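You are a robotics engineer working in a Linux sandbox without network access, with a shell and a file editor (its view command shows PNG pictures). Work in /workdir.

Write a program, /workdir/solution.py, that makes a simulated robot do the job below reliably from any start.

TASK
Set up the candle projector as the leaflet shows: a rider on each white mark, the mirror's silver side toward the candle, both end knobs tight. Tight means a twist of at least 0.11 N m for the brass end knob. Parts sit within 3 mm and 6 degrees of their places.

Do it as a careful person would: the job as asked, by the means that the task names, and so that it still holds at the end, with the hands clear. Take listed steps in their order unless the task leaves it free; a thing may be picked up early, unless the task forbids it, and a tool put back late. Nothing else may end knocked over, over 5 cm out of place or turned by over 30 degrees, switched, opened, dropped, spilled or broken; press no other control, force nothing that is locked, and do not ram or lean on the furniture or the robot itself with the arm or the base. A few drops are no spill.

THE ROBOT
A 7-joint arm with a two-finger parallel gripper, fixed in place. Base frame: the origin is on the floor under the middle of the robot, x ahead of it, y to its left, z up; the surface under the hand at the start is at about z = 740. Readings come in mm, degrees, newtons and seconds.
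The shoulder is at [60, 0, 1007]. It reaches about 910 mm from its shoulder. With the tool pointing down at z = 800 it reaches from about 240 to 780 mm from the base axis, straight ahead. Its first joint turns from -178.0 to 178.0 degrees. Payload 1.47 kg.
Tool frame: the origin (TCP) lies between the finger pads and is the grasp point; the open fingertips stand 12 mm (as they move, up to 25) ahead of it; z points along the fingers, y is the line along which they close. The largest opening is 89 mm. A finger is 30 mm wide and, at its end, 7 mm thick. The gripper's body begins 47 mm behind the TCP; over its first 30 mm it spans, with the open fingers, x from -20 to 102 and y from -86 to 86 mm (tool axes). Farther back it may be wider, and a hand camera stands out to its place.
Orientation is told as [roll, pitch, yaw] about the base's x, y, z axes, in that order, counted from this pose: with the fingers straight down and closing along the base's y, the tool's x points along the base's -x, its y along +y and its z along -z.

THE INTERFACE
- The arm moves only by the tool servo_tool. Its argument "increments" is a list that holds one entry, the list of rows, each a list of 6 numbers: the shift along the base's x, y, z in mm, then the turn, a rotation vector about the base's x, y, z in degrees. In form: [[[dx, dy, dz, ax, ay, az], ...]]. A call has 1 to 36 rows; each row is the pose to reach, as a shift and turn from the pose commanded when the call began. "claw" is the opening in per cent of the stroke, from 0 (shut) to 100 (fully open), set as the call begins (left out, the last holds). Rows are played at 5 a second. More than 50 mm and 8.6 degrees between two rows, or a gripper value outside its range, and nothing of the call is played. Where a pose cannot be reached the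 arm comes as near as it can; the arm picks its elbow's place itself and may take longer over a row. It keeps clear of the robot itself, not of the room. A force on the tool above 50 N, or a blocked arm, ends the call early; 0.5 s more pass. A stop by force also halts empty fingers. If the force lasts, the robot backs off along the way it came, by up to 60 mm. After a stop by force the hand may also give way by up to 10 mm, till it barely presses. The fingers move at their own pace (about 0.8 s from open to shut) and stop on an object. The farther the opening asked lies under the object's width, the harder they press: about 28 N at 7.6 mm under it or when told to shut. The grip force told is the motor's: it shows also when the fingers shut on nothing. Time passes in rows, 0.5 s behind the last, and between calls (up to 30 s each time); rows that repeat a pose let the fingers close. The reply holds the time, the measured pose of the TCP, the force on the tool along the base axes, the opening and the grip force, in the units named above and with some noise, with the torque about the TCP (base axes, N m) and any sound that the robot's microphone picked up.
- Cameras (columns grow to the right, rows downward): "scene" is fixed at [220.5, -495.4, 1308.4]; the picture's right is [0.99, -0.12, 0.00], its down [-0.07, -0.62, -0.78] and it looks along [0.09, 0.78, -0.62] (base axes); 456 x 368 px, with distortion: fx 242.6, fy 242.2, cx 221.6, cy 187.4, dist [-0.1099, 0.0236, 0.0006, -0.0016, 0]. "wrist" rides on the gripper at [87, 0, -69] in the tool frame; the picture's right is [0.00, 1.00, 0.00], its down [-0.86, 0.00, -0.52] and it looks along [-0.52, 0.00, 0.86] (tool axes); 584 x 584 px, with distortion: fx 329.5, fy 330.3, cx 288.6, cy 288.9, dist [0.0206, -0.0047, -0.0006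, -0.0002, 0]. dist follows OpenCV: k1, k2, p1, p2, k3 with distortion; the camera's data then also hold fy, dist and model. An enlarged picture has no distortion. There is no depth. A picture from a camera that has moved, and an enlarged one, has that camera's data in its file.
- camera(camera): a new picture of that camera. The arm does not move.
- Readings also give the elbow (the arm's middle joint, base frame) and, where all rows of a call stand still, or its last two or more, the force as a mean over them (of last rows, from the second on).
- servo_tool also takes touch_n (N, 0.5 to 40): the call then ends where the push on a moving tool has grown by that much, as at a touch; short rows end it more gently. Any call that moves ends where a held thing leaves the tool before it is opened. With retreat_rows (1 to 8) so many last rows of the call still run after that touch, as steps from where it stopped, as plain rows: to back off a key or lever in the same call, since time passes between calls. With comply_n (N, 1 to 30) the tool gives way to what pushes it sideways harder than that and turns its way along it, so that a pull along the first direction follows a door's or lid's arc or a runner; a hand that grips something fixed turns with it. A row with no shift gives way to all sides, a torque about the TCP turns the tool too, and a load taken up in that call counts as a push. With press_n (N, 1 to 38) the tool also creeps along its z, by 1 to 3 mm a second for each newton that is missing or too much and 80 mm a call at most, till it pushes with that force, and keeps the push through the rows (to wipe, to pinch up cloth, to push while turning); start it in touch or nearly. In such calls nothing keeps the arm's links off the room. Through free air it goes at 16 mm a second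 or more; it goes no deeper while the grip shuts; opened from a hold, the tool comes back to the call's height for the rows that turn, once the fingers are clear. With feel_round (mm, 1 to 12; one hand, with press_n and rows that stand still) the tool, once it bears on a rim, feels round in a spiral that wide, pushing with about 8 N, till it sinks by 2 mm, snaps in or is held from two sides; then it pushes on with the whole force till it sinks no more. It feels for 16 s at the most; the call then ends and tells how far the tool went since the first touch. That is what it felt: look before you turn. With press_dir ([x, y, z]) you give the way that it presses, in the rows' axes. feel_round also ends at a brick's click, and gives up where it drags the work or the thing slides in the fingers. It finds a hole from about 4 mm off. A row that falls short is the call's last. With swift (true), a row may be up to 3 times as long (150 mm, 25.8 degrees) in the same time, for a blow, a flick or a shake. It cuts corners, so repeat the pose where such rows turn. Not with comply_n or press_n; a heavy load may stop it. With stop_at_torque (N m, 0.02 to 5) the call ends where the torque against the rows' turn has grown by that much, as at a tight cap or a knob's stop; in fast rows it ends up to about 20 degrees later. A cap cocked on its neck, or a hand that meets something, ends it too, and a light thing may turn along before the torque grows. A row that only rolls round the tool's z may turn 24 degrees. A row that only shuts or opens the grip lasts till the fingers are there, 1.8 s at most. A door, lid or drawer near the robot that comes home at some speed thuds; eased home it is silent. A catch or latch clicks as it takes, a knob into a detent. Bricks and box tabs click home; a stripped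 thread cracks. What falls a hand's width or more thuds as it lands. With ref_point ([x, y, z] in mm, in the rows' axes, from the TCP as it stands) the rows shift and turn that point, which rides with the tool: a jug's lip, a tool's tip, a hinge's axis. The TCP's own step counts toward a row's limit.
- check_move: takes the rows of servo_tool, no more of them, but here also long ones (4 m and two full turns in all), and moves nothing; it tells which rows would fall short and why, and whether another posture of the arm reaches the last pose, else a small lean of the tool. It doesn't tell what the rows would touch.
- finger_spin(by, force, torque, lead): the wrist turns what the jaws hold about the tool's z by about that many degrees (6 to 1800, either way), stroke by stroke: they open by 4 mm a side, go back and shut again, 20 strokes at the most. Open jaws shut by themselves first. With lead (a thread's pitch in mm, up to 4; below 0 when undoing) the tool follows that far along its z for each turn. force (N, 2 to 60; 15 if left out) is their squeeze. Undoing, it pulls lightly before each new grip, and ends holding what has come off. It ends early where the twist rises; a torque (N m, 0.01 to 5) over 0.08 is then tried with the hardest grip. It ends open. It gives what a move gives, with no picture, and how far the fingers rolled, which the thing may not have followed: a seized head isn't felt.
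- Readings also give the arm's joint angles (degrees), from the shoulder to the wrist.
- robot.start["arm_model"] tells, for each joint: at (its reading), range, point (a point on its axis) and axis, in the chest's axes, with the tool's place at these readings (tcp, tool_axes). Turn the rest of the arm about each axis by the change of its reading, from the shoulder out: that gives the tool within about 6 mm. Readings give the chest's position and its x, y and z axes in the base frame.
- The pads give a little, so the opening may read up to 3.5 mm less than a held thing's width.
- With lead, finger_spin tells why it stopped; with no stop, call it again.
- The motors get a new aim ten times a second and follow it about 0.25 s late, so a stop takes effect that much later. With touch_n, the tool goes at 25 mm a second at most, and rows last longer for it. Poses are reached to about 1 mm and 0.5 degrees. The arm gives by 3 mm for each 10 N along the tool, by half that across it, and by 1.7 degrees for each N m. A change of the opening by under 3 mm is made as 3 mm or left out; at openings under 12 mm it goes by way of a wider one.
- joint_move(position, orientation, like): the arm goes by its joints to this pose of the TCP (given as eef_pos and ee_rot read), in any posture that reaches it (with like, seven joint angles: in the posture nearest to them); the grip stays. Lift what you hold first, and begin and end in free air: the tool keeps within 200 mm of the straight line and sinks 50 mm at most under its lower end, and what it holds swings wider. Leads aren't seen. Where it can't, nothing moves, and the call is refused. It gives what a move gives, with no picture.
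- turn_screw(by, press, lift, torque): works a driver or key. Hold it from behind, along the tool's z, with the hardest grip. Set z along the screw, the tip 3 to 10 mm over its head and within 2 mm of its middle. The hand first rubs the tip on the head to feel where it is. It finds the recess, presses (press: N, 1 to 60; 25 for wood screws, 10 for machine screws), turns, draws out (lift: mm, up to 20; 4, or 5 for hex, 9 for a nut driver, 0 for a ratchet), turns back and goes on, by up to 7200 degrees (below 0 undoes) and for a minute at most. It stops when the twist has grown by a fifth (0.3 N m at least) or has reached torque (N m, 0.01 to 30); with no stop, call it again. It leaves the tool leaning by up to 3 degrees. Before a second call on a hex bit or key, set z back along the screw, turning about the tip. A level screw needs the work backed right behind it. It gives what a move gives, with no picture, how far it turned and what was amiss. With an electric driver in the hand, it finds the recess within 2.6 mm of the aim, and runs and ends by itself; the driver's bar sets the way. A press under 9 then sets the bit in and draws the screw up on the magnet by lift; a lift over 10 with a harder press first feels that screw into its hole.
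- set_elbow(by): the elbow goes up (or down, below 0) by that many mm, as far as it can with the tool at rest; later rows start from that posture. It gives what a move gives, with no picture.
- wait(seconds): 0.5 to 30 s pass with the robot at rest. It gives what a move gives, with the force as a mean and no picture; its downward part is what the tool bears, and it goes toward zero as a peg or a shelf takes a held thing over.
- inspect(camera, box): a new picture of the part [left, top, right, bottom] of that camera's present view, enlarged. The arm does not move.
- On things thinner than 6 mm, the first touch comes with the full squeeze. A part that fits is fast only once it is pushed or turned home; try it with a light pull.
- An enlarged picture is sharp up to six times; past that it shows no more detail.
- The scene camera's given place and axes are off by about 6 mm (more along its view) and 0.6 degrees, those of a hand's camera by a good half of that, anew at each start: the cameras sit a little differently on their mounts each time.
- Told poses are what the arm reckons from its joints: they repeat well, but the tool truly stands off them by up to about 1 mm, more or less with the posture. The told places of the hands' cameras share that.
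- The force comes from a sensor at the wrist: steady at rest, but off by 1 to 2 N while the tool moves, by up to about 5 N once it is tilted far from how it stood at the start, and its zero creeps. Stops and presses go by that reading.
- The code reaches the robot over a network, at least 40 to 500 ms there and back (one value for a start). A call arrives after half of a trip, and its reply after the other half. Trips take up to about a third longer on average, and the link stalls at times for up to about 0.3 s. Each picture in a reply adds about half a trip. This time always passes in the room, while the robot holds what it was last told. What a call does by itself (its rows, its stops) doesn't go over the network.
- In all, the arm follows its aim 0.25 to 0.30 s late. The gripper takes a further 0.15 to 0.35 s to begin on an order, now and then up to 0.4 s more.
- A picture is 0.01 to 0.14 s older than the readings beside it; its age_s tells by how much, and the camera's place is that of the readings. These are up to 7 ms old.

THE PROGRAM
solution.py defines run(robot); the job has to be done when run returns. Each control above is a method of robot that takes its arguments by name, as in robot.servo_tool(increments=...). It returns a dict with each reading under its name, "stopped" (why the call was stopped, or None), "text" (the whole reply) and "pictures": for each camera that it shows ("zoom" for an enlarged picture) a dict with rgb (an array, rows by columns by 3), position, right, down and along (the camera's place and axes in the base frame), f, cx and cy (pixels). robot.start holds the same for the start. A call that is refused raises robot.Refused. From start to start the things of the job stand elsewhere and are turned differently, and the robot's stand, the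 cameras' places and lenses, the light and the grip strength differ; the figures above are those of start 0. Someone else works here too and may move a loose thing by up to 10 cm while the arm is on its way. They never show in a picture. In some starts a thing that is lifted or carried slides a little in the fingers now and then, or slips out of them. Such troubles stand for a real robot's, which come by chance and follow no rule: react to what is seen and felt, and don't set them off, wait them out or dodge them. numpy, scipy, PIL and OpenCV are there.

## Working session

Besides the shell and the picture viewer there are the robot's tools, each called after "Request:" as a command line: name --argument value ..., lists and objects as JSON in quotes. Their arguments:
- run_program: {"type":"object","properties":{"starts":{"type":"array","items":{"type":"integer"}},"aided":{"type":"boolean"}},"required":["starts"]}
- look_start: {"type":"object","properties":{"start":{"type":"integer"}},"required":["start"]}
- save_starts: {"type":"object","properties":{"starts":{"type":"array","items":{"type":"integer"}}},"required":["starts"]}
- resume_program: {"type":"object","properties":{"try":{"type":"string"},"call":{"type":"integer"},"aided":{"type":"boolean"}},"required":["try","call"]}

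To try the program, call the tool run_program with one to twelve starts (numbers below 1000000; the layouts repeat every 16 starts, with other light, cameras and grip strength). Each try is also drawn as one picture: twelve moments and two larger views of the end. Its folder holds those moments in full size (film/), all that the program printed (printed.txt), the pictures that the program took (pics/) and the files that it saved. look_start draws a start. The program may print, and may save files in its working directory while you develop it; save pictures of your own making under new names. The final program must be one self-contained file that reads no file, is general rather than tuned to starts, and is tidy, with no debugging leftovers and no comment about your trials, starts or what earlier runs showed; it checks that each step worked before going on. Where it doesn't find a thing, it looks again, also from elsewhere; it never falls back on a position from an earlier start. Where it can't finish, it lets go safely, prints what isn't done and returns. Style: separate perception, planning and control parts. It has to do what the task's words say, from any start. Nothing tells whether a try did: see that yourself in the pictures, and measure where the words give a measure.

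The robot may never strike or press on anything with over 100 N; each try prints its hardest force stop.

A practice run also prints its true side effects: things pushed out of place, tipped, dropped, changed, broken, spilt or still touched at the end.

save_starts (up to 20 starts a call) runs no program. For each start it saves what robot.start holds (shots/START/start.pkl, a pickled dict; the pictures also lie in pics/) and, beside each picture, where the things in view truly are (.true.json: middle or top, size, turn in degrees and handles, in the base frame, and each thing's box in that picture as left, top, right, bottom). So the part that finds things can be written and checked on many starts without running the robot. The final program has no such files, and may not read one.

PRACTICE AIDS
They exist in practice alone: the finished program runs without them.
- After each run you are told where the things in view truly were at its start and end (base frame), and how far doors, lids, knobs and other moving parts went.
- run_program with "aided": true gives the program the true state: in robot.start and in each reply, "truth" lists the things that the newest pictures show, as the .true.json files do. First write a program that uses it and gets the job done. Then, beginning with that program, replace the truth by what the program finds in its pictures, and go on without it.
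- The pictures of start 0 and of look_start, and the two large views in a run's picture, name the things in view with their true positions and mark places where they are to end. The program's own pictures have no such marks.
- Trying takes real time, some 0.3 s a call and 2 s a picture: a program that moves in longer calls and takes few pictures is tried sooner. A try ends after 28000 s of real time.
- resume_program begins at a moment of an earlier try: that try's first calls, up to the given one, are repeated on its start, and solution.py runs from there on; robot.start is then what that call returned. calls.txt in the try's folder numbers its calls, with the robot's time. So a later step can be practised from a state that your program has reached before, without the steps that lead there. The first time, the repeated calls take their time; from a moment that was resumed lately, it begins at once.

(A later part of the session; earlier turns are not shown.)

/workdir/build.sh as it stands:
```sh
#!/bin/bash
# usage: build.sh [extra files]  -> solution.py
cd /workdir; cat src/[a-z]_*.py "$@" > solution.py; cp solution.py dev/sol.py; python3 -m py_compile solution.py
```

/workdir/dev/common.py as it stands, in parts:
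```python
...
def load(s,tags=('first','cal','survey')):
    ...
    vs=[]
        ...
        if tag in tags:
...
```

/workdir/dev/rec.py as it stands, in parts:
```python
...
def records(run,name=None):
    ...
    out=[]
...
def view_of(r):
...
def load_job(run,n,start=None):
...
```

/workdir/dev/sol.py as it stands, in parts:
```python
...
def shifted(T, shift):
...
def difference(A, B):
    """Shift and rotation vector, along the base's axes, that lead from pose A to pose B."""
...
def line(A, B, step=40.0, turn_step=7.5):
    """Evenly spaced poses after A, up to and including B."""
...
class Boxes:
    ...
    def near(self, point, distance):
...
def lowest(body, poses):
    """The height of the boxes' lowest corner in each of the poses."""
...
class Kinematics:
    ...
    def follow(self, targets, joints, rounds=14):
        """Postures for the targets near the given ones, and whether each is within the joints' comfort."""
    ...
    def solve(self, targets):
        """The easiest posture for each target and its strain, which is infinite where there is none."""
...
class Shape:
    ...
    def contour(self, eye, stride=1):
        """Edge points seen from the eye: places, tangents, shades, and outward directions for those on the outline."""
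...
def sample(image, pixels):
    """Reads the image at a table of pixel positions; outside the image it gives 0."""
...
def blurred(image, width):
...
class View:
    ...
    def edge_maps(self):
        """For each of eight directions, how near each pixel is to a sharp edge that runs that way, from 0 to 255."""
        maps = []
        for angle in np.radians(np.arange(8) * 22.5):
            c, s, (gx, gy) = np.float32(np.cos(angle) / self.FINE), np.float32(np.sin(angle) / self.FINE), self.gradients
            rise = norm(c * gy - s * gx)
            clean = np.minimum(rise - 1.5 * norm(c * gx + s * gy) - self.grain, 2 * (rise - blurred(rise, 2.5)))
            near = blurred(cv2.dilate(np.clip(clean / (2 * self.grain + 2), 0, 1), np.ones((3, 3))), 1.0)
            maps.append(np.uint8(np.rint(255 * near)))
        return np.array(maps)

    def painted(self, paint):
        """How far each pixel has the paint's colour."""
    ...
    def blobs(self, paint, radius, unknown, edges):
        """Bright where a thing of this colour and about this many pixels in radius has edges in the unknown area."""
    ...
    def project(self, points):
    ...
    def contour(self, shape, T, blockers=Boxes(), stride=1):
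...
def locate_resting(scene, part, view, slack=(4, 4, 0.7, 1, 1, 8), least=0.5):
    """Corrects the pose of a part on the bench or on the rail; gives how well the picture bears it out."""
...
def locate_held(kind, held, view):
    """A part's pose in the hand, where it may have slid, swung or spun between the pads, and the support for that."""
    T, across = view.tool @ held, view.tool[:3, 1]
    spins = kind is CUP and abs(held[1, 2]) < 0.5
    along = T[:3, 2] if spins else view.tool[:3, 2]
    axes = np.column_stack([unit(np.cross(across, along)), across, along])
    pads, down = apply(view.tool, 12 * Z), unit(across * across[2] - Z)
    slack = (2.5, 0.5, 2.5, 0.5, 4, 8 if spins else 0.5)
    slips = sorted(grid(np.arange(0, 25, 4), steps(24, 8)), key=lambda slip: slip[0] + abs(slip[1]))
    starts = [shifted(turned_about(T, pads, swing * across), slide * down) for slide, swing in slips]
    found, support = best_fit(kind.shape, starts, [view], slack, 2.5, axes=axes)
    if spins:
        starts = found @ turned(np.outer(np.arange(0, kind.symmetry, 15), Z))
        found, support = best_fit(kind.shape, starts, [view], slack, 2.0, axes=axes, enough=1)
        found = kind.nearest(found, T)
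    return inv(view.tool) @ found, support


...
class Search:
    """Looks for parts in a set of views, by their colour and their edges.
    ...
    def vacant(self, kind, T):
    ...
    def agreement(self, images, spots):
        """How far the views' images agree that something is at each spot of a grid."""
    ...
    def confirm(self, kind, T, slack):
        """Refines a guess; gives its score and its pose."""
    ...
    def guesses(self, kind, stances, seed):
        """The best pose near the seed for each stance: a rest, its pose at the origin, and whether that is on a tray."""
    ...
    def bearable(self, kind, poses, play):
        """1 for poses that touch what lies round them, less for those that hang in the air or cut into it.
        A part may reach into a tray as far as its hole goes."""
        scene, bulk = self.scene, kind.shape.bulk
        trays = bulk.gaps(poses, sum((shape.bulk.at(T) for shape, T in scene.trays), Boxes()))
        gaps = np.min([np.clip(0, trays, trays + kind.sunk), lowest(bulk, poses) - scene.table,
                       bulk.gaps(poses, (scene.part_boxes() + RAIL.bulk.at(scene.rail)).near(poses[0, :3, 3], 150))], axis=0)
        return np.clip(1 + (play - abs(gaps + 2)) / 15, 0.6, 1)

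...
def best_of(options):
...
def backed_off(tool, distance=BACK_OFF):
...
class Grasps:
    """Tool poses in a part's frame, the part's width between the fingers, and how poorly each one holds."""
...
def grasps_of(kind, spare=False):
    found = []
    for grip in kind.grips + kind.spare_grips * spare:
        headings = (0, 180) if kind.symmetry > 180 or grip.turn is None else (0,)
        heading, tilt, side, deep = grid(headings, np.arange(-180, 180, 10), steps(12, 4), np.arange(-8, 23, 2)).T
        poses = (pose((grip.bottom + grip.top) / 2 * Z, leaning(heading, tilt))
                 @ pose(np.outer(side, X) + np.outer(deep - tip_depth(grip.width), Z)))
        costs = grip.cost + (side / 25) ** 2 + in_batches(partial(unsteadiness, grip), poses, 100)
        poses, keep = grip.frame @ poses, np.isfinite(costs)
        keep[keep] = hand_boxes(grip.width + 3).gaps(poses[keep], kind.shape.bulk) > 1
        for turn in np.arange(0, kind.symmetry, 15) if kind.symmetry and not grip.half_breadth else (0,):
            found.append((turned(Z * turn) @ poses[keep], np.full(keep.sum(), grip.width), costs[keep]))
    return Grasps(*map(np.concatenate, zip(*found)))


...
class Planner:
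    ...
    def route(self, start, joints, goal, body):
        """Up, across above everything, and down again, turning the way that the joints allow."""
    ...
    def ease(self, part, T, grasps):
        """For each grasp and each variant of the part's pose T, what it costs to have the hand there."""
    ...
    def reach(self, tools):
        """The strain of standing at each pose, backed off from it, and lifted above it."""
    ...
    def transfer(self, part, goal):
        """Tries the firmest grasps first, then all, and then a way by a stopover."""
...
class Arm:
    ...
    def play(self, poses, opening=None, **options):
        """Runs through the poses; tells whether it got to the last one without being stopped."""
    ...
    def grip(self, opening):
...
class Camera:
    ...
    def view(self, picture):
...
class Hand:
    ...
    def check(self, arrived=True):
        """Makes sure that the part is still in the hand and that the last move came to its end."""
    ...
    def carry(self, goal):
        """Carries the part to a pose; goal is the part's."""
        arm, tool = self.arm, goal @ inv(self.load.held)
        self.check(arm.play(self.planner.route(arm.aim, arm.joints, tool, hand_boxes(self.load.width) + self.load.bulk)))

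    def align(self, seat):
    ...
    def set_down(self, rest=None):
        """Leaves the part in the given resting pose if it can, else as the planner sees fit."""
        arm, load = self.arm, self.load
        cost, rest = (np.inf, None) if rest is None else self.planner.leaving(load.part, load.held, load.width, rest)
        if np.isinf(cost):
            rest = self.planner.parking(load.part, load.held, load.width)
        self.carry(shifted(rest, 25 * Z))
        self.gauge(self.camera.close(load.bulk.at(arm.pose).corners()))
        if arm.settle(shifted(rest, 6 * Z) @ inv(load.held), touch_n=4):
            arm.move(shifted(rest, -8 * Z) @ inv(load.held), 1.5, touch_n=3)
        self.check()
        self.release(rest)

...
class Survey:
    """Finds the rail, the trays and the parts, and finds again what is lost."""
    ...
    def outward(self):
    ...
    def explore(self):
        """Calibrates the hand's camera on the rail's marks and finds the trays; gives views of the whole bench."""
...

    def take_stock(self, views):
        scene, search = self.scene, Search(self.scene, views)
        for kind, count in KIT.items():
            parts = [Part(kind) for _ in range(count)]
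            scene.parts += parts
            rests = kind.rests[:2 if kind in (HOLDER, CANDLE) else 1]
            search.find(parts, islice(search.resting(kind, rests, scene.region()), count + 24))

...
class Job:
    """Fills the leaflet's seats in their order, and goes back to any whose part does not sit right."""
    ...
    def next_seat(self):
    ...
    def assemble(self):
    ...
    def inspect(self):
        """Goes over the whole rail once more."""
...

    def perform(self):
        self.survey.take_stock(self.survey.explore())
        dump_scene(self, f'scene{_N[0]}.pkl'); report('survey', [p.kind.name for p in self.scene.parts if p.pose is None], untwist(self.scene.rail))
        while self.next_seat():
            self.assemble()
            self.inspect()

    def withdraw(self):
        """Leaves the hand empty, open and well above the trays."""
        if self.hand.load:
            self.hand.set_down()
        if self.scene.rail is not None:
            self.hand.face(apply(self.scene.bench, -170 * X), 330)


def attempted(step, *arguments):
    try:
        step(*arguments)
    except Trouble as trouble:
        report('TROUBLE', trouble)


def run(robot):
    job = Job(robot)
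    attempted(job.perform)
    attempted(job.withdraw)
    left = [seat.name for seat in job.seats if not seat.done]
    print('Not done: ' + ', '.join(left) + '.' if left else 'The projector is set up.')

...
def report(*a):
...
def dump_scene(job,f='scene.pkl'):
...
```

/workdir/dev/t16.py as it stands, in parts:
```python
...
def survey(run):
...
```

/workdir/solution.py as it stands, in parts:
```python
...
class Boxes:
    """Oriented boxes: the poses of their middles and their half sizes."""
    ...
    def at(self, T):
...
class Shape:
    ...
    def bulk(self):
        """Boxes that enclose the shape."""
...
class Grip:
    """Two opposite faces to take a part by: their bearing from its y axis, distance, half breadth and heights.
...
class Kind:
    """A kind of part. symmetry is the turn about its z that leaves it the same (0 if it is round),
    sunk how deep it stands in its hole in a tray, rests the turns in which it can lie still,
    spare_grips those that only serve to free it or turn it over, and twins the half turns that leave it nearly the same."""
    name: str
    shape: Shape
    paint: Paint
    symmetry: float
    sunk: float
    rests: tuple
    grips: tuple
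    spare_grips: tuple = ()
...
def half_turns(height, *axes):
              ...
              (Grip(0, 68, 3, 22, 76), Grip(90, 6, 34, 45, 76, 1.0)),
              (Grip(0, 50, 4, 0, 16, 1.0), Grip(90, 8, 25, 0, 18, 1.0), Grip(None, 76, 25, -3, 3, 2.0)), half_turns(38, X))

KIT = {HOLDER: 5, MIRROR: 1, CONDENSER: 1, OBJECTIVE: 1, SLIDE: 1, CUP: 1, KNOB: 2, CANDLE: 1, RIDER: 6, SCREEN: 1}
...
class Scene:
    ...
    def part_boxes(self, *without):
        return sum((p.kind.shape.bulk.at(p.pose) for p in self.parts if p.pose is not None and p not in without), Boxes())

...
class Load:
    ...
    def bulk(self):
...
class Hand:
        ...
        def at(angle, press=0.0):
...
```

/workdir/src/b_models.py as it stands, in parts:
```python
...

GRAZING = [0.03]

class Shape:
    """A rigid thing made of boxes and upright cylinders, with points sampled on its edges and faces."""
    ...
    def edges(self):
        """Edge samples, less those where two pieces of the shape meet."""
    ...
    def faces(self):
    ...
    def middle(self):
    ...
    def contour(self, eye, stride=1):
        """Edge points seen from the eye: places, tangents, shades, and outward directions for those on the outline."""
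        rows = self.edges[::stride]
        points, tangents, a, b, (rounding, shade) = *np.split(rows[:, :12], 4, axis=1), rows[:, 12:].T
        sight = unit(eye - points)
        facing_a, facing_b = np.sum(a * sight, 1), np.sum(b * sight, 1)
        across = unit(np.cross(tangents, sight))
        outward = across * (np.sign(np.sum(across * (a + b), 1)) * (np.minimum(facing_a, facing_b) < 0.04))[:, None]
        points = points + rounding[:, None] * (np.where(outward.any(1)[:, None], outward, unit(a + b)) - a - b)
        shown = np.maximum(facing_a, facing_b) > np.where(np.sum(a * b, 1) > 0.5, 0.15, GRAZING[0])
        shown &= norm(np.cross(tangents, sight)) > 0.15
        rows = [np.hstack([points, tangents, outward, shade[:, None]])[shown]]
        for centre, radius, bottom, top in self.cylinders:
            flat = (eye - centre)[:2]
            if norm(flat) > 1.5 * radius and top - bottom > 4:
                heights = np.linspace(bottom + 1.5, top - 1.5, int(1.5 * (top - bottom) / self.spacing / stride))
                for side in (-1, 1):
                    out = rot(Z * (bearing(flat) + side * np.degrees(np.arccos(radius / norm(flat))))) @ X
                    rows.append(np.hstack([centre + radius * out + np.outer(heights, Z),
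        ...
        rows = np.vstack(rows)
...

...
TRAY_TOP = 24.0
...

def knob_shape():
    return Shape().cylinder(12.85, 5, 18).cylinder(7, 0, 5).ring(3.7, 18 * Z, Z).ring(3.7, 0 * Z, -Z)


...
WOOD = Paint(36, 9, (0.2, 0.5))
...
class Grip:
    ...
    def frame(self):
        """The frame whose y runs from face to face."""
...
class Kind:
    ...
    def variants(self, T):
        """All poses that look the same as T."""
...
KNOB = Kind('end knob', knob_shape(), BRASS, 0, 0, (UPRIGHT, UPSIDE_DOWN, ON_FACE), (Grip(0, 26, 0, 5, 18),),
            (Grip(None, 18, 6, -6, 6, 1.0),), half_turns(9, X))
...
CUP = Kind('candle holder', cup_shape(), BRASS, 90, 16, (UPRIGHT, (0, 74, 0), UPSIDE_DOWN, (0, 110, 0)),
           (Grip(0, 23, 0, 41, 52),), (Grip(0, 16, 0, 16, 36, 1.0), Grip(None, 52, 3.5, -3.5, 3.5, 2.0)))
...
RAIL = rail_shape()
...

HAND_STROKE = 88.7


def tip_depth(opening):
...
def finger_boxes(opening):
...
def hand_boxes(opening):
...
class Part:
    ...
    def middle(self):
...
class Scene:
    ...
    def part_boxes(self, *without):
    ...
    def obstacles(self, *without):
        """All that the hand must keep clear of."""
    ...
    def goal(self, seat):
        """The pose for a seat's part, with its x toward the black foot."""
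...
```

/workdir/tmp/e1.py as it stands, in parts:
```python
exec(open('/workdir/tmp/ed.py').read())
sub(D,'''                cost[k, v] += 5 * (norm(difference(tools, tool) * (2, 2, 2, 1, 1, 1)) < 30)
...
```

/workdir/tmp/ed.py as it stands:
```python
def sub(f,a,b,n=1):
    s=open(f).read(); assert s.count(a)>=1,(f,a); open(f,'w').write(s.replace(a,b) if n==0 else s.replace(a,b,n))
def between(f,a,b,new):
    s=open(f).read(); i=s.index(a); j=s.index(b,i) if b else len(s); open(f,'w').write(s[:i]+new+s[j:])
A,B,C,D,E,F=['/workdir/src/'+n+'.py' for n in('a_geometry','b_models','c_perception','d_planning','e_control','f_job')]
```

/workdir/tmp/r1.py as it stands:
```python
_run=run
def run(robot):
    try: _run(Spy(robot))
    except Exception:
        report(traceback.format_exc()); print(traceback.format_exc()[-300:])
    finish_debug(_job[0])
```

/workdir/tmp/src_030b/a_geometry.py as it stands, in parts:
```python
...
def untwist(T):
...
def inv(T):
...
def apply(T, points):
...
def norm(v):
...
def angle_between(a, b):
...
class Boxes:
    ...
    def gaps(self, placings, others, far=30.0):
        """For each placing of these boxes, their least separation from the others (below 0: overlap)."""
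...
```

```bash
cd /workdir/tmp/scratch; export OMP_NUM_THREADS=1 OPENBLAS_NUM_THREADS=1; sed -n '/^class Kinematics/,$p' /workdir/src/a_geometry.py; ls /workdir/runs/030_start42/ | grep scene | head -5; sed -n '/^\[6[89][0-9] /p;/^\[7[0-2][0-9] /p' /workdir/runs/030_start42/log.txt | grep -v settle | cut -c1-170 | head -40; cat > /workdir/dev/t24.py <<'E'
from rec import *
job=load_job('030_start42',68,42); sc=job.scene; P=job.planner
seat=job.seats[0]
part=min((p for p in sc.parts if p.kind is KNOB),key=lambda p:norm(p.middle-(61,646,773)))
plan=P.transfer(part,sc.goal(seat))
r=[r for r in records('030_start42') if r['n']==78][0]
held=inv(r['tool'])@r['R']
print(untwist(inv(plan.grasp)),untwist(held))
for h in (inv(plan.grasp),held):
    g=Grasps(inv(h)[None],np.array([26.]),np.zeros(1))
    print(P.ease(part,sc.goal(seat),g))
    tools=KNOB.variants(sc.goal(seat))@inv(h)
    print(P.reach(tools))
    print(hand_boxes(38).gaps(tools,sc.obstacles(part),7.0), finger_boxes(26).gaps(tools,sc.obstacles(part),7.0))
E
QUIET=1 python /workdir/dev/t24.py
```

```text
class Kinematics:
    """The arm's chain of joints, solved for postures with the elbow up."""
    WRIST_GUESSES = ((0, 60), (80, 70), (-80, 70), (0, -30))
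    LOW = np.array([-160, -100, -175, 41, -140, -80, -162])
    HIGH = np.array([160, 100, 175, 172, 140, 150, 162])

    def __init__(self, start):
        model = start['arm_model']
        chest = pose(start['chest position'], np.array(start['chest axes']).T)
        self.rest = np.array(model['at'])
        self.points = apply(chest, model['point'])
        self.axes = unit(np.array(model['axis']) @ chest[:3, :3].T)
        self.tool = chest @ pose(model['tcp'], rot(rot_vector(np.array(model['tool_axes']).T)))
        self.shoulder = self.points[0]

    def forward(self, joints):
        """Tool poses, and a point on and the direction of each joint's axis."""
        T, points, axes = pose(np.zeros((len(joints), 3))), [], []
        for point, axis, angles in zip(self.points, self.axes, (joints - self.rest).T):
            points.append(T[:, :3, :3] @ point + T[:, :3, 3])
            axes.append(T[:, :3, :3] @ axis)
            R = rot(np.outer(angles, axis))
            T = T @ pose(point - R @ point, R)
        return T @ self.tool, np.stack(points, 1), np.stack(axes, 1)

    def follow(self, targets, joints, rounds=14):
        """Postures for the targets near the given ones, and whether each is within the joints' comfort."""
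        joints = np.array(np.broadcast_to(joints, (len(targets), 7)), float)
        joints[:, 2] = 0
        weights = np.array([1, 1, 1, 4, 4, 4.0])
        for _ in range(rounds):
            T, points, axes = self.forward(joints)
            error = difference(T, targets) * weights
            J = np.concatenate([np.radians(np.cross(axes, T[:, None, :3, 3] - points)), axes], axis=2) * weights
            J[:, 2] = 0
            step = np.linalg.solve(J @ np.swapaxes(J, 1, 2) + 0.01 * np.eye(7), J @ error[..., None])[..., 0]
            joints += step * np.minimum(1, 30 / (abs(step).max(1, keepdims=True) + 1e-9))
            joints[:, 3] = np.clip(joints[:, 3], 30, 180)
        reached = norm(difference(self.forward(joints)[0], targets) * weights) < 1
        return joints, reached & (joints >= self.LOW).all(1) & (joints <= self.HIGH).all(1)

    def solve(self, targets):
        """The easiest posture for each target and its strain, which is infinite where there is none."""
        best, strain = np.zeros((len(targets), 7)), np.full(len(targets), np.inf)
        facing = bearing(targets[:, :3, 3] - self.shoulder)
        for roll, bend in self.WRIST_GUESSES:
            todo = np.nonzero(np.isinf(strain) | (abs(best[:, 4]) > 90))[0]
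            if not len(todo):
                break
            joints = np.tile([0, 10.0, 0, 110, roll, bend, 0], (len(todo), 1))
            joints[:, 0] = facing[todo]
            T, _, axes = self.forward(joints)
            joints[:, 6] = np.sum(difference(T, targets[todo])[:, 3:] * axes[:, 6], axis=1)
            joints, _ = self.follow(targets[todo], joints)
            joints, good = self.follow(targets[todo], wrapped(joints), rounds=2)
            found = np.where(good, self.strain(joints), np.inf)
            better = found < strain[todo]
            best[todo[better]], strain[todo[better]] = joints[better], found[better]
        return best, strain

    def strain(self, joints):
        room = np.minimum(joints - self.LOW, self.HIGH - joints)
        return (np.clip(1 - room / 20, 0, 1) ** 2 + np.clip(4 - room, 0, 4)).sum(-1) + (joints[..., 4] / 120) ** 2
scene204.pkl
scene289.pkl
scene312.pkl
scene336.pkl
scene359.pkl
[682 1567s]    fit mirror 1.00 [-0.11  0.39 -0.07 -0.07 -0.06  0.28] 
[682 1567s] placed the mirror 1.0 [-0.36  0.2  -0.07] [-0.01 -0.09  0.28]
[682 1567s] == the candle
[682 1567s] plan candle [204.1  506.4  768.26] tilt 9.99 w 16 
[687 1584s]    fit candle 1.00 [-0.38 -1.   -0.07 -0.02  0.11 -0.  ] 
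[693 1595s]    fit candle 0.92 [0.1  0.36 0.57 0.14 0.37 0.03] 
[693 1595s] TROUBLE the candle cannot be set in as it is held
[693 1595s] == the candle
[696 1600s]    fit candle 0.97 [-0.26  0.02  0.28  0.08  0.08  0.01] 
[700 1608s] plan candle [242.62 530.77 785.3 ] tilt 10.0 w 16 
[703 1613s]    fit candle 1.00 [ 0.22  0.38 -0.16  0.02  0.09 -0.  ] 
[709 1624s]    fit candle 0.95 [-0.2   0.36  0.12 -0.01  0.24 -0.  ] 
[712 1631s]    fit candle 0.90 [-0.01  0.06  0.1  -0.03  0.15 -0.01] 
[712 1631s]    fit candle holder 0.87 [ 0.21  0.24  0.04 -0.01 -0.07  0.  ] 
[715 1634s]    fit candle 0.98 [-0.03  0.02  0.08 -0.04  0.07 -0.01] 
[715 1634s]    fit candle holder 0.91 [ 0.24 -0.06  0.03  0.05 -0.04 -0.  ] 
[717 1640s] insert the candle (0, 0) 4 -0.01 [ 0.01 -0.44  0.   -0.21  0.03  0.25] [-0.5 -1.2  1.2]
[721 1645s]    fit candle 1.00 [-0.3   0.23 -0.09 -0.06 -0.    0.01] 
[721 1645s] placed the candle 1.0 [-0.37 -0.05 -0.09] [-0.04 -0.04  0.  ]
[721 1645s] == the green condenser
[721 1645s] plan green condenser [352.63 471.18 781.09] tilt 19.92 w 50 
[727 1656s]    fit green condenser 0.99 [-0.51  0.04 -0.19  0.1  -0.08  0.44] 
[-11.93  -0.    31.81 177.27   0.    31.26] [ -12.43    0.37   32.18 -177.37   -0.    -30.49]
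[[ inf  inf  inf  inf  inf  inf  inf  inf 3.26  inf  inf  inf  inf  inf  inf  inf  inf  inf  inf  inf  inf  inf  inf  inf]]
[inf inf inf inf inf inf inf inf 2.9 inf inf inf inf inf inf inf inf inf inf inf inf inf inf inf]
[6.15 6.15 6.15 6.15 6.15 6.15 6.15 6.15 6.15 6.15 6.15 6.15 6.15 6.15 6.15 6.15 6.15 6.15 6.15 6.15 6.15 6.15 6.15 6.15] [5.35 5.35 5.35 5.35 5.35 5.35 5.35 5.35 5.35 5.35 5.35 5.35 5.35 5.35 5.35 5.35 5.35 5.35 5.35 5.35 5.35 5.35 5.35 5.35]
[[inf inf inf inf inf inf inf inf inf inf inf inf inf inf inf inf inf inf inf inf inf inf inf inf]]
[inf inf inf inf inf inf inf inf inf inf inf inf inf inf inf inf inf inf inf inf inf inf inf inf]
[6.7  6.7  6.7  6.7  6.72 6.72 6.71 6.7  6.7  6.7  6.7  6.7  6.7  6.7  6.7  6.7  6.7  6.7  6.7  6.7  6.7  6.7  6.7  6.7 ] [5.9  5.89 5.89 5.9  5.9  5.9  5.9  5.9  5.89 5.89 5.89 5.9  5.9  5.89 5.89 5.89 5.89 5.89 5.89 5.89 5.89 5.89 5.89 5.9 ]
```

```bash
cd /workdir/tmp/scratch; export OMP_NUM_THREADS=1 OPENBLAS_NUM_THREADS=1; cat >> /workdir/dev/t24.py <<'E'
print(job.start['arm_model']['range'])
K=P.kinematics
for h in (inv(plan.grasp),held):
    tool=(KNOB.variants(sc.goal(seat))@inv(h))[8:9]
    j,s=K.solve((KNOB.variants(sc.goal(seat))@inv(inv(plan.grasp)))[8:9]); print(j,s)
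    for o in (tool,shifted(tool,-8*Z),backed_off(tool),shifted(tool,90*Z)): print(K.follow(o,j,rounds=6))
E
QUIET=1 python /workdir/dev/t24.py | tail -11; cd /workdir; cat runs/0[23]*/arm.txt | grep -c "out of reach";  cat runs/0[23]*/arm.txt | grep "out of reach" | sed 's/.* q \[/[/' | cut -c1-200 | tail -30
```

```text
[[-175.0, 175.0], [-116.0, 118.0], [-175.0, 175.0], [-3.0, 181.0], [-175.0, 175.0], [-95.0, 178.0], [-175.0, 175.0]]
[[77.48 64.78  0.   49.47 -1.14 45.73  3.02]] [0.33]
(array([[77.48, 64.78,  0.  , 49.47, -1.14, 45.73,  3.02]]), array([ True]))
(array([[77.48, 65.48,  0.  , 49.5 , -1.16, 44.99,  3.04]]), array([ True]))
(array([[77.55, 54.26,  0.  , 59.9 , -1.17, 45.82,  3.1 ]]), array([ True]))
(array([[77.51, 60.24,  0.  , 42.92, -0.99, 56.82,  2.79]]), array([ True]))
[[77.48 64.78  0.   49.47 -1.14 45.73  3.02]] [0.33]
(array([[77.52, 65.68,  0.  , 47.5 , -1.14, 47.29,  3.03]]), array([ True]))
(array([[77.51, 66.37,  0.  , 47.56, -1.16, 46.54,  3.05]]), array([ True]))
(array([[77.58, 55.06,  0.  , 58.15, -1.17, 47.27,  3.11]]), array([ True]))
(array([[77.54, 61.71,  0.  , 39.96, -0.99, 58.8 ,  2.8 ]]), array([False]))
4
[31, 76, 1, 26, -1, 126, 0] ['out of reach, approached as far as the arm can: row 3 (row 3: the arm is stretched; short by 2.0 mm and 3.0 degrees)', 'stops so far: 1, the hardest at 53 N']
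[31, 75, 1, 28, -1, 125, 0] ['out of reach, approached as far as the arm can: row 1 (row 1: the arm is stretched; short by 9.0 mm and 0.0 degrees)', 'stops so far: 1, the hardest at 53 N']
[31, 72, 1, 24, -1, 130, 0] ['out of reach, approached as far as the arm can: row 2 (row 2: the arm is stretched; short by 9.0 mm and 0.0 degrees)', 'stops so far: 1, the hardest at 53 N']
[85, 78, 15, 29, 101, -61, -87] ['out of reach, approached as far as the arm can: row 1 (row 1: the arm is stretched; short by 2.0 mm and 4.0 degrees)']
```

```bash
cd /workdir; export OMP_NUM_THREADS=1 OPENBLAS_NUM_THREADS=1; python - <<'E'
exec(open('/workdir/tmp/ed.py').read())
sub(B,"GRAZING = [0.03]\n\n","")
sub(B,"""        shown = np.maximum(facing_a, facing_b) > np.where(np.sum(a * b, 1) > 0.5, 0.15, GRAZING[0])
        shown &= norm(np.cross(tangents, sight)) > 0.15
""","""        marking, end_on = np.sum(a * b, 1) > 0.5, norm(np.cross(tangents, sight)) < 0.15
        shown = (np.maximum(facing_a, facing_b) > np.where(marking, 0.15, 0.03)) & ~end_on
""")
sub(A,"""    LOW = np.array([-160, -100, -175, 41, -140, -80, -162])
    HIGH = np.array([160, 100, 175, 172, 140, 150, 162])
""","""    LOW = np.array([-164, -104, -175, 37, -144, -84, -166])
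    HIGH = np.array([164, 104, 175, 176, 144, 154, 166])
    LAST_RESORT = 10.0
""")
sub(A,"np.nonzero(np.isinf(strain) | (abs(best[:, 4]) > 90))","np.nonzero((strain >= self.LAST_RESORT) | (abs(best[:, 4]) > 90))")
sub(A,"and whether each is within the joints' comfort","and whether each is within the joints' limits")
sub(A,"""        room = np.minimum(joints - self.LOW, self.HIGH - joints)
        return (np.clip(1 - room / 20, 0, 1) ** 2 + np.clip(4 - room, 0, 4)).sum(-1) + (joints[..., 4] / 120) ** 2
""","""        room = np.minimum(joints - self.LOW, self.HIGH - joints) - 4
        cramp = np.clip(1 - room / 20, 0, 1) ** 2 + np.clip(4 - room, 0, 4) + self.LAST_RESORT * (room < 0)
        return cramp.sum(-1) + (joints[..., 4] / 120) ** 2
""")
sub(C,"""    if spins:
        starts = found @""","""    if spins and shows_peg(apply(inv(found), view.eye)):
        starts = found @""")
sub(B,"""def knob_shape():""",'''def shows_peg(eyes):
    """Whether the candle holder's square peg is to be seen past its dish from each of these places in its frame."""
    return angle_between(eyes - 39 * Z, Z) > 22


def knob_shape():''')
sub(B,"HAND_STROKE = 88.7\n","HAND_STROKE = 88.7\nHAND_EYE = np.array([87.0, 0, -69])\n")
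sub(D,"""        poses, keep = grip.frame @ poses, np.isfinite(costs)
""","""        poses, keep = grip.frame @ poses, np.isfinite(costs)
        if kind is CUP:
            costs += 3 * ~shows_peg(poses[:, :3, :3] @ HAND_EYE + poses[:, :3, 3])
""")
E
sed -n 1,110p src/a_geometry.py; cat tmp/res.sh
```

```text
"""Sets up the candle projector as its leaflet shows.

The file has six parts: geometry, models, perception, planning, control and the job itself.
Lengths are in mm, angles in degrees, poses are 4 x 4 matrices in the robot's base frame.
"""
from dataclasses import dataclass, field
from functools import cache, cached_property, partial
from itertools import chain, islice, product

import cv2
import numpy as np
from scipy.spatial.transform import Rotation


# ======================================================================================
# Geometry
# ======================================================================================

X, Y, Z = np.eye(3)
TOOL_DOWN = np.diag([-1.0, 1.0, -1.0])


class Trouble(Exception):
    """A step did not work out."""


def rot(vector):
    vector = np.array(vector, float)
    return Rotation.from_rotvec(vector.reshape(-1, 3), degrees=True).as_matrix().reshape(*vector.shape, 3)


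def rot_vector(R):
    return Rotation.from_matrix(np.array(R).reshape(-1, 3, 3)).as_rotvec(degrees=True).reshape(np.shape(R)[:-1])


def pose(position=(0, 0, 0), R=np.eye(3)):
    position, R = np.asarray(position, float), np.asarray(R, float)
    T = np.zeros(np.broadcast_shapes(position.shape[:-1], R.shape[:-2]) + (4, 4))
    T[..., :3, :3], T[..., :3, 3], T[..., 3, 3] = R, position, 1
    return T


def turned(vector):
    return pose(R=rot(vector))


def twist(x):
    return pose(x[:3], rot(x[3:6]))


def untwist(T):
    return np.concatenate([T[..., :3, 3], rot_vector(T[..., :3, :3])], axis=-1)


def inv(T):
    return np.linalg.inv(T)


def apply(T, points):
    return np.asarray(points) @ T[:3, :3].T + T[:3, 3]


def shifted(T, shift):
    return pose(shift) @ T


def turned_about(T, point, vector):
    return pose(point) @ turned(vector) @ pose(-np.asarray(point)) @ T


def norm(v):
    return np.linalg.norm(v, axis=-1)


def unit(v):
    return v / np.maximum(norm(v), 1e-9)[..., None]


def bearing(v):
    return np.degrees(np.arctan2(v[..., 1], v[..., 0]))


def wrapped(angle):
    return (angle + 180) % 360 - 180


def angle_between(a, b):
    return np.degrees(np.arccos(np.clip(np.sum(unit(a) * unit(b), axis=-1), -1, 1)))


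def difference(A, B):
    """Shift and rotation vector, along the base's axes, that lead from pose A to pose B."""
    turn = rot_vector(B[..., :3, :3] @ np.swapaxes(A[..., :3, :3], -1, -2))
    return np.concatenate([B[..., :3, 3] - A[..., :3, 3], turn], axis=-1)


def line(A, B, step=40.0, turn_step=7.5):
    """Evenly spaced poses after A, up to and including B."""
    d = difference(A, B)
    n = int(np.ceil(max(norm(d[:3]) / step, norm(d[3:]) / turn_step, 1)))
    share = np.arange(1, n + 1)[:, None] / n
    return pose(A[:3, 3] + share * d[:3], rot(share * d[3:]) @ A[:3, :3])


def grid(*axes):
    return np.array(list(product(*axes)), float)


def steps(reach, step):
    n = int(reach / step + 1e-6)
#!/bin/bash
# res.sh run layout n [inj]
cat > /workdir/tmp/r2.py <<P
def run(robot):
    job=resumed(robot,$2,'/workdir/runs/$1/scene$3.pkl')
    try:
        while job.next_seat():
            job.assemble(); job.inspect()
        attempted(job.withdraw)
        print('left',[s.name for s in job.seats if not s.done])
    except Exception:
        report(traceback.format_exc()); print(traceback.format_exc()[-300:])
    finish_debug(job)
P
cd /workdir; ./build.sh tmp/dbg.py $4 tmp/r2.py
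```

```bash
cd /workdir; export OMP_NUM_THREADS=1 OPENBLAS_NUM_THREADS=1; cat src/[a-z]_*.py tmp/dbg.py > dev/sol.py; cd tmp/scratch; cat > /workdir/dev/t23.py <<'E'
from rec import *
import sol
for run in sys.argv[1:]:
  seen=set(); o=[]
  for r in records(run,'candle holder'):
    if r['slack'][5]!=8 or r['slack'][1]!=0.5 or r['n'] in seen: continue
    seen.add(r['n']); v=view_of(r); T=r['R']
    o.append((int(angle_between(apply(inv(T),v.eye)-39*Z,Z)),int((apply(inv(T),v.contour(CUP.shape,T)[0])[:,2]<16).sum())))
  print(run,sorted(set(o)))
g=grasps_of(CUP); print(len(g.costs),np.percentile(g.costs,[0,12,50]))
E
QUIET=1 python /workdir/dev/t23.py 030_start{40,42,43,45,46,47,48,49,50,53}; cd /workdir; cat > dev/pecks.py <<'E'
import sys,re,glob,collections
st=collections.defaultdict(list)
for f in sorted(sum([glob.glob(f'/workdir/runs/{r}_start*/log.txt') for r in sys.argv[1:]],[])):
    n=0
    for l in open(f):
        if '] ==' in l: n=0
        m=re.search(r'\] insert the (\D+?)( on mark \d| at the \w+ foot)? \(.*?\) (\d) ',l)
        if m and m[3]=='4': n+=1; k=m[1]
        if ('] placed' in l or 'does not go in' in l) and n:
            st[k].append(n); 
            if n>2: print(f.split('/')[-2],l[:90].strip(),n)
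            n=0
for k,v in st.items(): print(k,sorted(collections.Counter(v).items()))
E
python dev/pecks.py 030
```

```text
030_start40 [(40, 20)]
030_start42 [(13, 0), (29, 14), (29, 16)]
030_start43 [(40, 16), (41, 16), (41, 20)]
030_start45 [(43, 16), (43, 20), (43, 22)]
030_start46 [(35, 18)]
030_start47 [(41, 20), (51, 18), (53, 18), (53, 24)]
030_start48 [(13, 0), (14, 0), (40, 16), (40, 20), (41, 16), (41, 20)]
030_start49 [(41, 16), (41, 21)]
030_start50 [(34, 18), (35, 18), (35, 20)]
030_start53 [(42, 20), (43, 21)]
516 [2.02 2.87 3.42]
030_start46 [469 967s] placed the slotted holder on mark 1 0.95 [1.66 0.37 0.58] [-0.01  0.   -0.1 ] 6
030_start46 [633 1210s] placed the mirror 1.0 [-0.48  0.67 -0.12] [-0.03 -0.05 -0.2 ] 4
030_start48 [572 1108s] TROUBLE the candle holder does not go in 14
030_start50 [764 1403s] TROUBLE the red objective does not go in 14
030_start50 [928 1619s] TROUBLE the red objective does not go in 14
030_start50 [1079 1789s] TROUBLE the red objective does not go in 14
030_start50 [1236 1988s] TROUBLE the red objective does not go in 14
030_start50 [1401 2192s] TROUBLE the red objective does not go in 14
knob [(1, 20)]
rider [(1, 60)]
slotted holder [(1, 47), (2, 2), (6, 1)]
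candle holder [(1, 10), (14, 1)]
mirror [(1, 9), (4, 1)]
candle [(1, 10)]
green condenser [(1, 10)]
arrow slide [(1, 10)]
red objective [(1, 10), (14, 5)]
white screen [(1, 9), (2, 1)]
```

```bash
cd /workdir; export OMP_NUM_THREADS=1 OPENBLAS_NUM_THREADS=1; python - <<'E'
exec(open('/workdir/tmp/ed.py').read())
between(F,"def attempted(step","def run(robot)",'''def attempted(step, *arguments):
    """Tells whether the step worked. A reckoning that comes to nothing is a setback like any other."""
    try:
        step(*arguments)
    except (Trouble, ValueError) as trouble:
        report('TROUBLE', trouble if isinstance(trouble, Trouble) else traceback.format_exc())
        print(f'Setback: {trouble}.')
        return False
    return True


''')
between(F,"    def perform(self):","    def withdraw(self)",'''    def perform(self):
        if not any(attempted(self.survey.take_stock) for _ in range(3)):
            return
        dump_scene(self, f'scene{_N[0]}.pkl'); report('survey', [p.kind.name for p in self.scene.parts if p.pose is None], untwist(self.scene.rail))
        while self.next_seat():
            self.assemble()
            self.inspect()

''')
sub(F,"""    def take_stock(self, views):
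        scene, search = self.scene, Search(self.scene, views)
""","""    def take_stock(self):
        \"\"\"Finds the rail and the trays, and then the parts of the kit.\"\"\"
        scene = self.scene
        scene.rail, scene.trays, scene.parts = None, [], []
        search = Search(scene, self.explore())
""")
sub(F,"    attempted(job.perform)\n","    job.perform()\n")
E
cat > final.sh <<'E'
#!/bin/bash
cd /workdir; cat src/[a-z]_*.py | grep -vE '^\s*(report|dump_scene|note_seek)\(' > solution.py; python3 -m py_compile solution.py; python3 -m pyflakes solution.py 2>/dev/null; awk 'length>120{print FILENAME": "FNR": "length}' solution.py; wc -l solution.py
E
chmod +x final.sh; ./final.sh; sed -n 110,185p src/a_geometry.py; grep -n "take_stock" -r dev/*.py tmp/*.py | grep -v sol.py
```

```text
solution.py: 516: 124
solution.py: 576: 123
solution.py: 697: 122
solution.py: 845: 121
solution.py: 950: 125
solution.py: 1114: 121
solution.py: 1121: 123
solution.py: 1206: 121
solution.py: 1211: 121
solution.py: 1214: 121
solution.py: 1235: 124
solution.py: 1244: 122
solution.py: 1252: 125
solution.py: 1264: 124
solution.py: 1316: 122
solution.py: 1443: 130
solution.py: 1764: 121
solution.py: 1989: 126
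2132 solution.py
    n = int(reach / step + 1e-6)
    return np.arange(-n, n + 1) * float(step)


def in_batches(function, rows, size=1000):
    """The function's results for many rows, worked out a batch at a time to spare memory."""
    return np.concatenate([function(rows[first:first + size]) for first in range(0, max(len(rows), 1), size)])


@dataclass
class Boxes:
    """Oriented boxes: the poses of their middles and their half sizes."""
    poses: np.ndarray = field(default_factory=lambda: np.zeros((0, 4, 4)))
    halves: np.ndarray = field(default_factory=lambda: np.zeros((0, 3)))

    @staticmethod
    def spanning(*spans):
        spans = np.sort(np.array(spans, float), axis=2)
        return Boxes(pose(spans.mean(2)), (spans[..., 1] - spans[..., 0]) / 2)

    def __add__(self, other):
        return Boxes(np.concatenate([self.poses, other.poses]), np.concatenate([self.halves, other.halves]))

    def at(self, T):
        return Boxes(T @ self.poses, self.halves)

    def corners(self):
        offsets = grid(*[(-1, 1)] * 3)[None] * self.halves[:, None]
        return (offsets @ np.swapaxes(self.poses[:, :3, :3], 1, 2) + self.poses[:, None, :3, 3]).reshape(-1, 3)

    def distances(self, points):
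        """For each box and point, how far the point lies outside the box (below 0: inside)."""
        return (abs((points - self.poses[:, None, :3, 3]) @ self.poses[:, :3, :3]) - self.halves[:, None]).max(2)

    def hold(self, points, grow=0.0):
        return (self.distances(points) < grow).any(0)

    def near(self, point, distance):
        keep = self.distances(point[None])[:, 0] < distance
        return Boxes(self.poses[keep], self.halves[keep])

    def hide(self, eye, points, grow=0.0):
        """Tells for each point whether a box lies between it and the eye."""
        R, middle = self.poses[:, :3, :3], self.poses[:, None, :3, 3]
        start, ray = (points - middle) @ R, (eye - points) @ R + 1e-9
        size = self.halves[:, None] + grow
        a, b = (-size - start) / ray, (size - start) / ray
        return (np.maximum(np.minimum(a, b).max(2), 0) < np.minimum(np.maximum(a, b).min(2), 1)).any(0)

    def gaps(self, placings, others, far=30.0):
        """For each placing of these boxes, their least separation from the others (below 0: overlap)."""
        def least(batch):
            mine, result = batch[:, None] @ self.poses, np.full(len(batch), far)
            extent = np.einsum('nkij,kj->nki', abs(mine[..., :3, :3]), self.halves)
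            for T, b in zip(others.poses, others.halves):
                apart = abs(mine[..., :3, 3] - T[:3, 3]) - extent - abs(T[:3, :3]) @ b
                n, k = np.nonzero(apart.max(2) < far)
                if len(n):
                    np.minimum.at(result, n, separation(inv(T) @ mine[n, k], self.halves[k], b))
            return result

        return in_batches(least, placings, 600)


def separation(T, a, b):
    """Widest gap along any separating axis between boxes a, placed at T, and an axis-aligned box b."""
    own = np.swapaxes(T[:, :3, :3], 1, 2)
    mixed = np.cross(own[:, :, None], np.eye(3)).reshape(-1, 9, 3)
    axes = np.concatenate([own, np.broadcast_to(np.eye(3), own.shape), mixed], axis=1)
    usable = norm(axes) > 0.05
    axes = unit(axes)
    reach = np.einsum('nij,nj->ni', abs(axes @ T[:, :3, :3]), a) + abs(axes) @ b
    return np.where(usable, abs(np.einsum('nij,nj->ni', axes, T[:, :3, 3])) - reach, -1e9).max(1)


def lowest(body, poses):
```

```bash
cd /workdir; python - <<'E'
exec(open('/workdir/tmp/ed.py').read())
sub(B,'''    sunk how deep it stands in its hole in a tray, rests the turns in which it can lie still,
    spare_grips those that only serve to free it or turn it over, and twins the half turns that leave it nearly the same."""''',
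'''    sunk how deep it stands in its hole in a tray, rests the turns in which it can lie still, spare_grips those
    that only serve to free it or turn it over, and twins the half turns that leave it nearly the same."""''')
sub(B,'''              (Grip(0, 50, 4, 0, 16, 1.0), Grip(90, 8, 25, 0, 18, 1.0), Grip(None, 76, 25, -3, 3, 2.0)), half_turns(38, X))''',
'''              (Grip(0, 50, 4, 0, 16, 1.0), Grip(90, 8, 25, 0, 18, 1.0), Grip(None, 76, 25, -3, 3, 2.0)),
              half_turns(38, X))''')
sub(B,'''        return sum((p.kind.shape.bulk.at(p.pose) for p in self.parts if p.pose is not None and p not in without), Boxes())''',
'''        known = [p for p in self.parts if p.pose is not None and p not in without]
        return sum((p.kind.shape.bulk.at(p.pose) for p in known), Boxes())''')
E
./final.sh >/dev/null; awk 'length>120{print FNR": "$0}' solution.py
```

```text
847:             c, s, (gx, gy) = np.float32(np.cos(angle) / self.FINE), np.float32(np.sin(angle) / self.FINE), self.gradients
952:         groups = [points, faces[seen & painted], np.vstack([(points + 3 * outward)[outward.any(1)], faces[seen & ~painted]])]
1116:     return np.median(np.vstack([sample(v.smooth, v.project(spots)[None])[0] for v, spots in seen if len(spots)]), axis=0)
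1123:     plans = [view.plan(view.painted(WOOD), middle[0] + reach, middle[1] + reach, scene.table + TRAY_TOP) for view in views]
1208:         scores = np.max([self.agreement(images, region + height * Z) * (on_tray == tray) for height, tray in heights], 0)
1213:                 yield best_of(self.confirm(kind, T, (3, 3, 0.7, 0.5, 0.5, 8)) for T in self.guesses(kind, stances, seed))
1216:         """The best pose near the seed for each stance: a rest, its pose at the origin, and whether that is on a tray."""
1237:         images = [view.blobs(kind.paint, radius, view.free, np.maximum(edges[view].max(0), 51) - 51) for view in self.views]
1246:             yield best_of((score * self.bearable(kind, T[None], 4)[0], T) for score, T in options if self.vacant(kind, T))
1254:                        bulk.gaps(poses, (scene.part_boxes() + RAIL.bulk.at(scene.rail)).near(poses[0, :3, 3], 150))], axis=0)
1266:                 maps = np.array([blurred(sharp[k] + 0.1 * blur * np.add(sharp[k - 1], sharp[k - 7], dtype=np.float32), blur)
1318:     return np.concatenate([line(a, b) for a, b in zip(stops, stops[1:]) if norm(difference(a, b)) > 0.01] or [stops[-1:]])
1445:             _, first, back = np.unique(np.int16(np.rint(500 * tools[:, :3, 1:3])), axis=0, return_index=True, return_inverse=True)
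1766:         self.check(arm.play(self.planner.route(arm.aim, arm.joints, tool, hand_boxes(self.load.width) + self.load.bulk)))
1991:                 supports[k] = max(supports[k], locate_resting(scene, seats[k].part, view, slack, max(supports[k] + 0.1, 0.5)))
```

```bash
cd /workdir; export OMP_NUM_THREADS=1 OPENBLAS_NUM_THREADS=1; python - <<'E'
exec(open('/workdir/tmp/ed.py').read())
sub(C,'''        maps = []
        for angle in np.radians(np.arange(8) * 22.5):
            c, s, (gx, gy) = np.float32(np.cos(angle) / self.FINE), np.float32(np.sin(angle) / self.FINE), self.gradients
''','''        maps, (gx, gy) = [], self.gradients
        for angle in np.radians(np.arange(8) * 22.5):
            c, s = np.float32(np.cos(angle) / self.FINE), np.float32(np.sin(angle) / self.FINE)
''')
sub(C,'''        groups = [points, faces[seen & painted], np.vstack([(points + 3 * outward)[outward.any(1)], faces[seen & ~painted]])]
''','''        unpainted = np.vstack([(points + 3 * outward)[outward.any(1)], faces[seen & ~painted]])
        groups = [points, faces[seen & painted], unpainted]
''')
sub(C,'''    return np.median(np.vstack([sample(v.smooth, v.project(spots)[None])[0] for v, spots in seen if len(spots)]), axis=0)
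''','''    colours = [sample(view.smooth, view.project(spots)[None])[0] for view, spots in seen if len(spots)]
    return np.median(np.vstack(colours), axis=0)
''')
sub(C,'''    plans = [view.plan(view.painted(WOOD), middle[0] + reach, middle[1] + reach, scene.table + TRAY_TOP) for view in views]
''','''    plans = [view.plan(view.painted(WOOD), middle[0] + reach, middle[1] + reach, scene.table + TRAY_TOP)
             for view in views]
''')
sub(C,'''        scores = np.max([self.agreement(images, region + height * Z) * (on_tray == tray) for height, tray in heights], 0)
''','''        scores = np.max([self.agreement(images, region + height * Z) * (on_tray == tray)
                         for height, tray in heights], axis=0)
''')
sub(C,'''                yield best_of(self.confirm(kind, T, (3, 3, 0.7, 0.5, 0.5, 8)) for T in self.guesses(kind, stances, seed))
''','''                guesses = self.guesses(kind, stances, seed)
                yield best_of(self.confirm(kind, T, (3, 3, 0.7, 0.5, 0.5, 8)) for T in guesses)
''')
sub(C,'''"""The best pose near the seed for each stance: a rest, its pose at the origin, and whether that is on a tray."""''',
'''"""The best pose near the seed for each stance: a rest, its pose at the origin, and whether it is on a tray."""''')
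sub(C,'''        images = [view.blobs(kind.paint, radius, view.free, np.maximum(edges[view].max(0), 51) - 51) for view in self.views]
''','''        images = [view.blobs(kind.paint, radius, view.free, np.maximum(edges[view].max(0), 51) - 51)
                  for view in self.views]
''')
sub(C,'''            yield best_of((score * self.bearable(kind, T[None], 4)[0], T) for score, T in options if self.vacant(kind, T))
''','''            yield best_of((score * self.bearable(kind, T[None], 4)[0], T)
                          for score, T in options if self.vacant(kind, T))
''')
sub(C,'''        gaps = np.min([np.clip(0, trays, trays + kind.sunk), lowest(bulk, poses) - scene.table,
                       bulk.gaps(poses, (scene.part_boxes() + RAIL.bulk.at(scene.rail)).near(poses[0, :3, 3], 150))], axis=0)
''','''        others = bulk.gaps(poses, (scene.part_boxes() + RAIL.bulk.at(scene.rail)).near(poses[0, :3, 3], 150))
        gaps = np.min([np.clip(0, trays, trays + kind.sunk), lowest(bulk, poses) - scene.table, others], axis=0)
''')
sub(C,'''                maps = np.array([blurred(sharp[k] + 0.1 * blur * np.add(sharp[k - 1], sharp[k - 7], dtype=np.float32), blur)
                                 for k in range(8)])
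''','''                adjacent = (np.add(sharp[k - 1], sharp[k - 7], dtype=np.float32) for k in range(8))
                maps = np.array([blurred(own + 0.1 * blur * other, blur) for own, other in zip(sharp, adjacent)])
''')
sub(D,'''    return np.concatenate([line(a, b) for a, b in zip(stops, stops[1:]) if norm(difference(a, b)) > 0.01] or [stops[-1:]])
''','''    legs = [line(a, b) for a, b in zip(stops, stops[1:]) if norm(difference(a, b)) > 0.01]
    return np.concatenate(legs or [stops[-1:]])
''')
sub(D,'''            _, first, back = np.unique(np.int16(np.rint(500 * tools[:, :3, 1:3])), axis=0, return_index=True, return_inverse=True)
''','''            turns = np.int16(np.rint(500 * tools[:, :3, 1:3]))
            _, first, back = np.unique(turns, axis=0, return_index=True, return_inverse=True)
''')
sub(E,'''        arm, tool = self.arm, goal @ inv(self.load.held)
        self.check(arm.play(self.planner.route(arm.aim, arm.joints, tool, hand_boxes(self.load.width) + self.load.bulk)))
''','''        arm, load = self.arm, self.load
        body = hand_boxes(load.width) + load.bulk
        self.check(arm.play(self.planner.route(arm.aim, arm.joints, goal @ inv(load.held), body)))
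''')
sub(F,'''                supports[k] = max(supports[k], locate_resting(scene, seats[k].part, view, slack, max(supports[k] + 0.1, 0.5)))
''','''                support = locate_resting(scene, seats[k].part, view, slack, least=max(supports[k] + 0.1, 0.5))
                supports[k] = max(supports[k], support)
''')
E
./final.sh; cat > tmp/sab.py <<'E'

_gl=Survey.glimpses
def _g(self):
    it=_gl(self); next(it); report('skipped the first glimpse')
    for v in it:
        report('glimpse', v.tool is None); yield v
Survey.glimpses=_g
def _stop(self): 
    report('survey', [p.kind.name for p in self.scene.parts if p.pose is None], untwist(self.scene.rail)); return None
Job.next_seat=_stop
E
./build.sh tmp/dbg.py tmp/sab.py tmp/r1.py
```

```text
2145 solution.py
```

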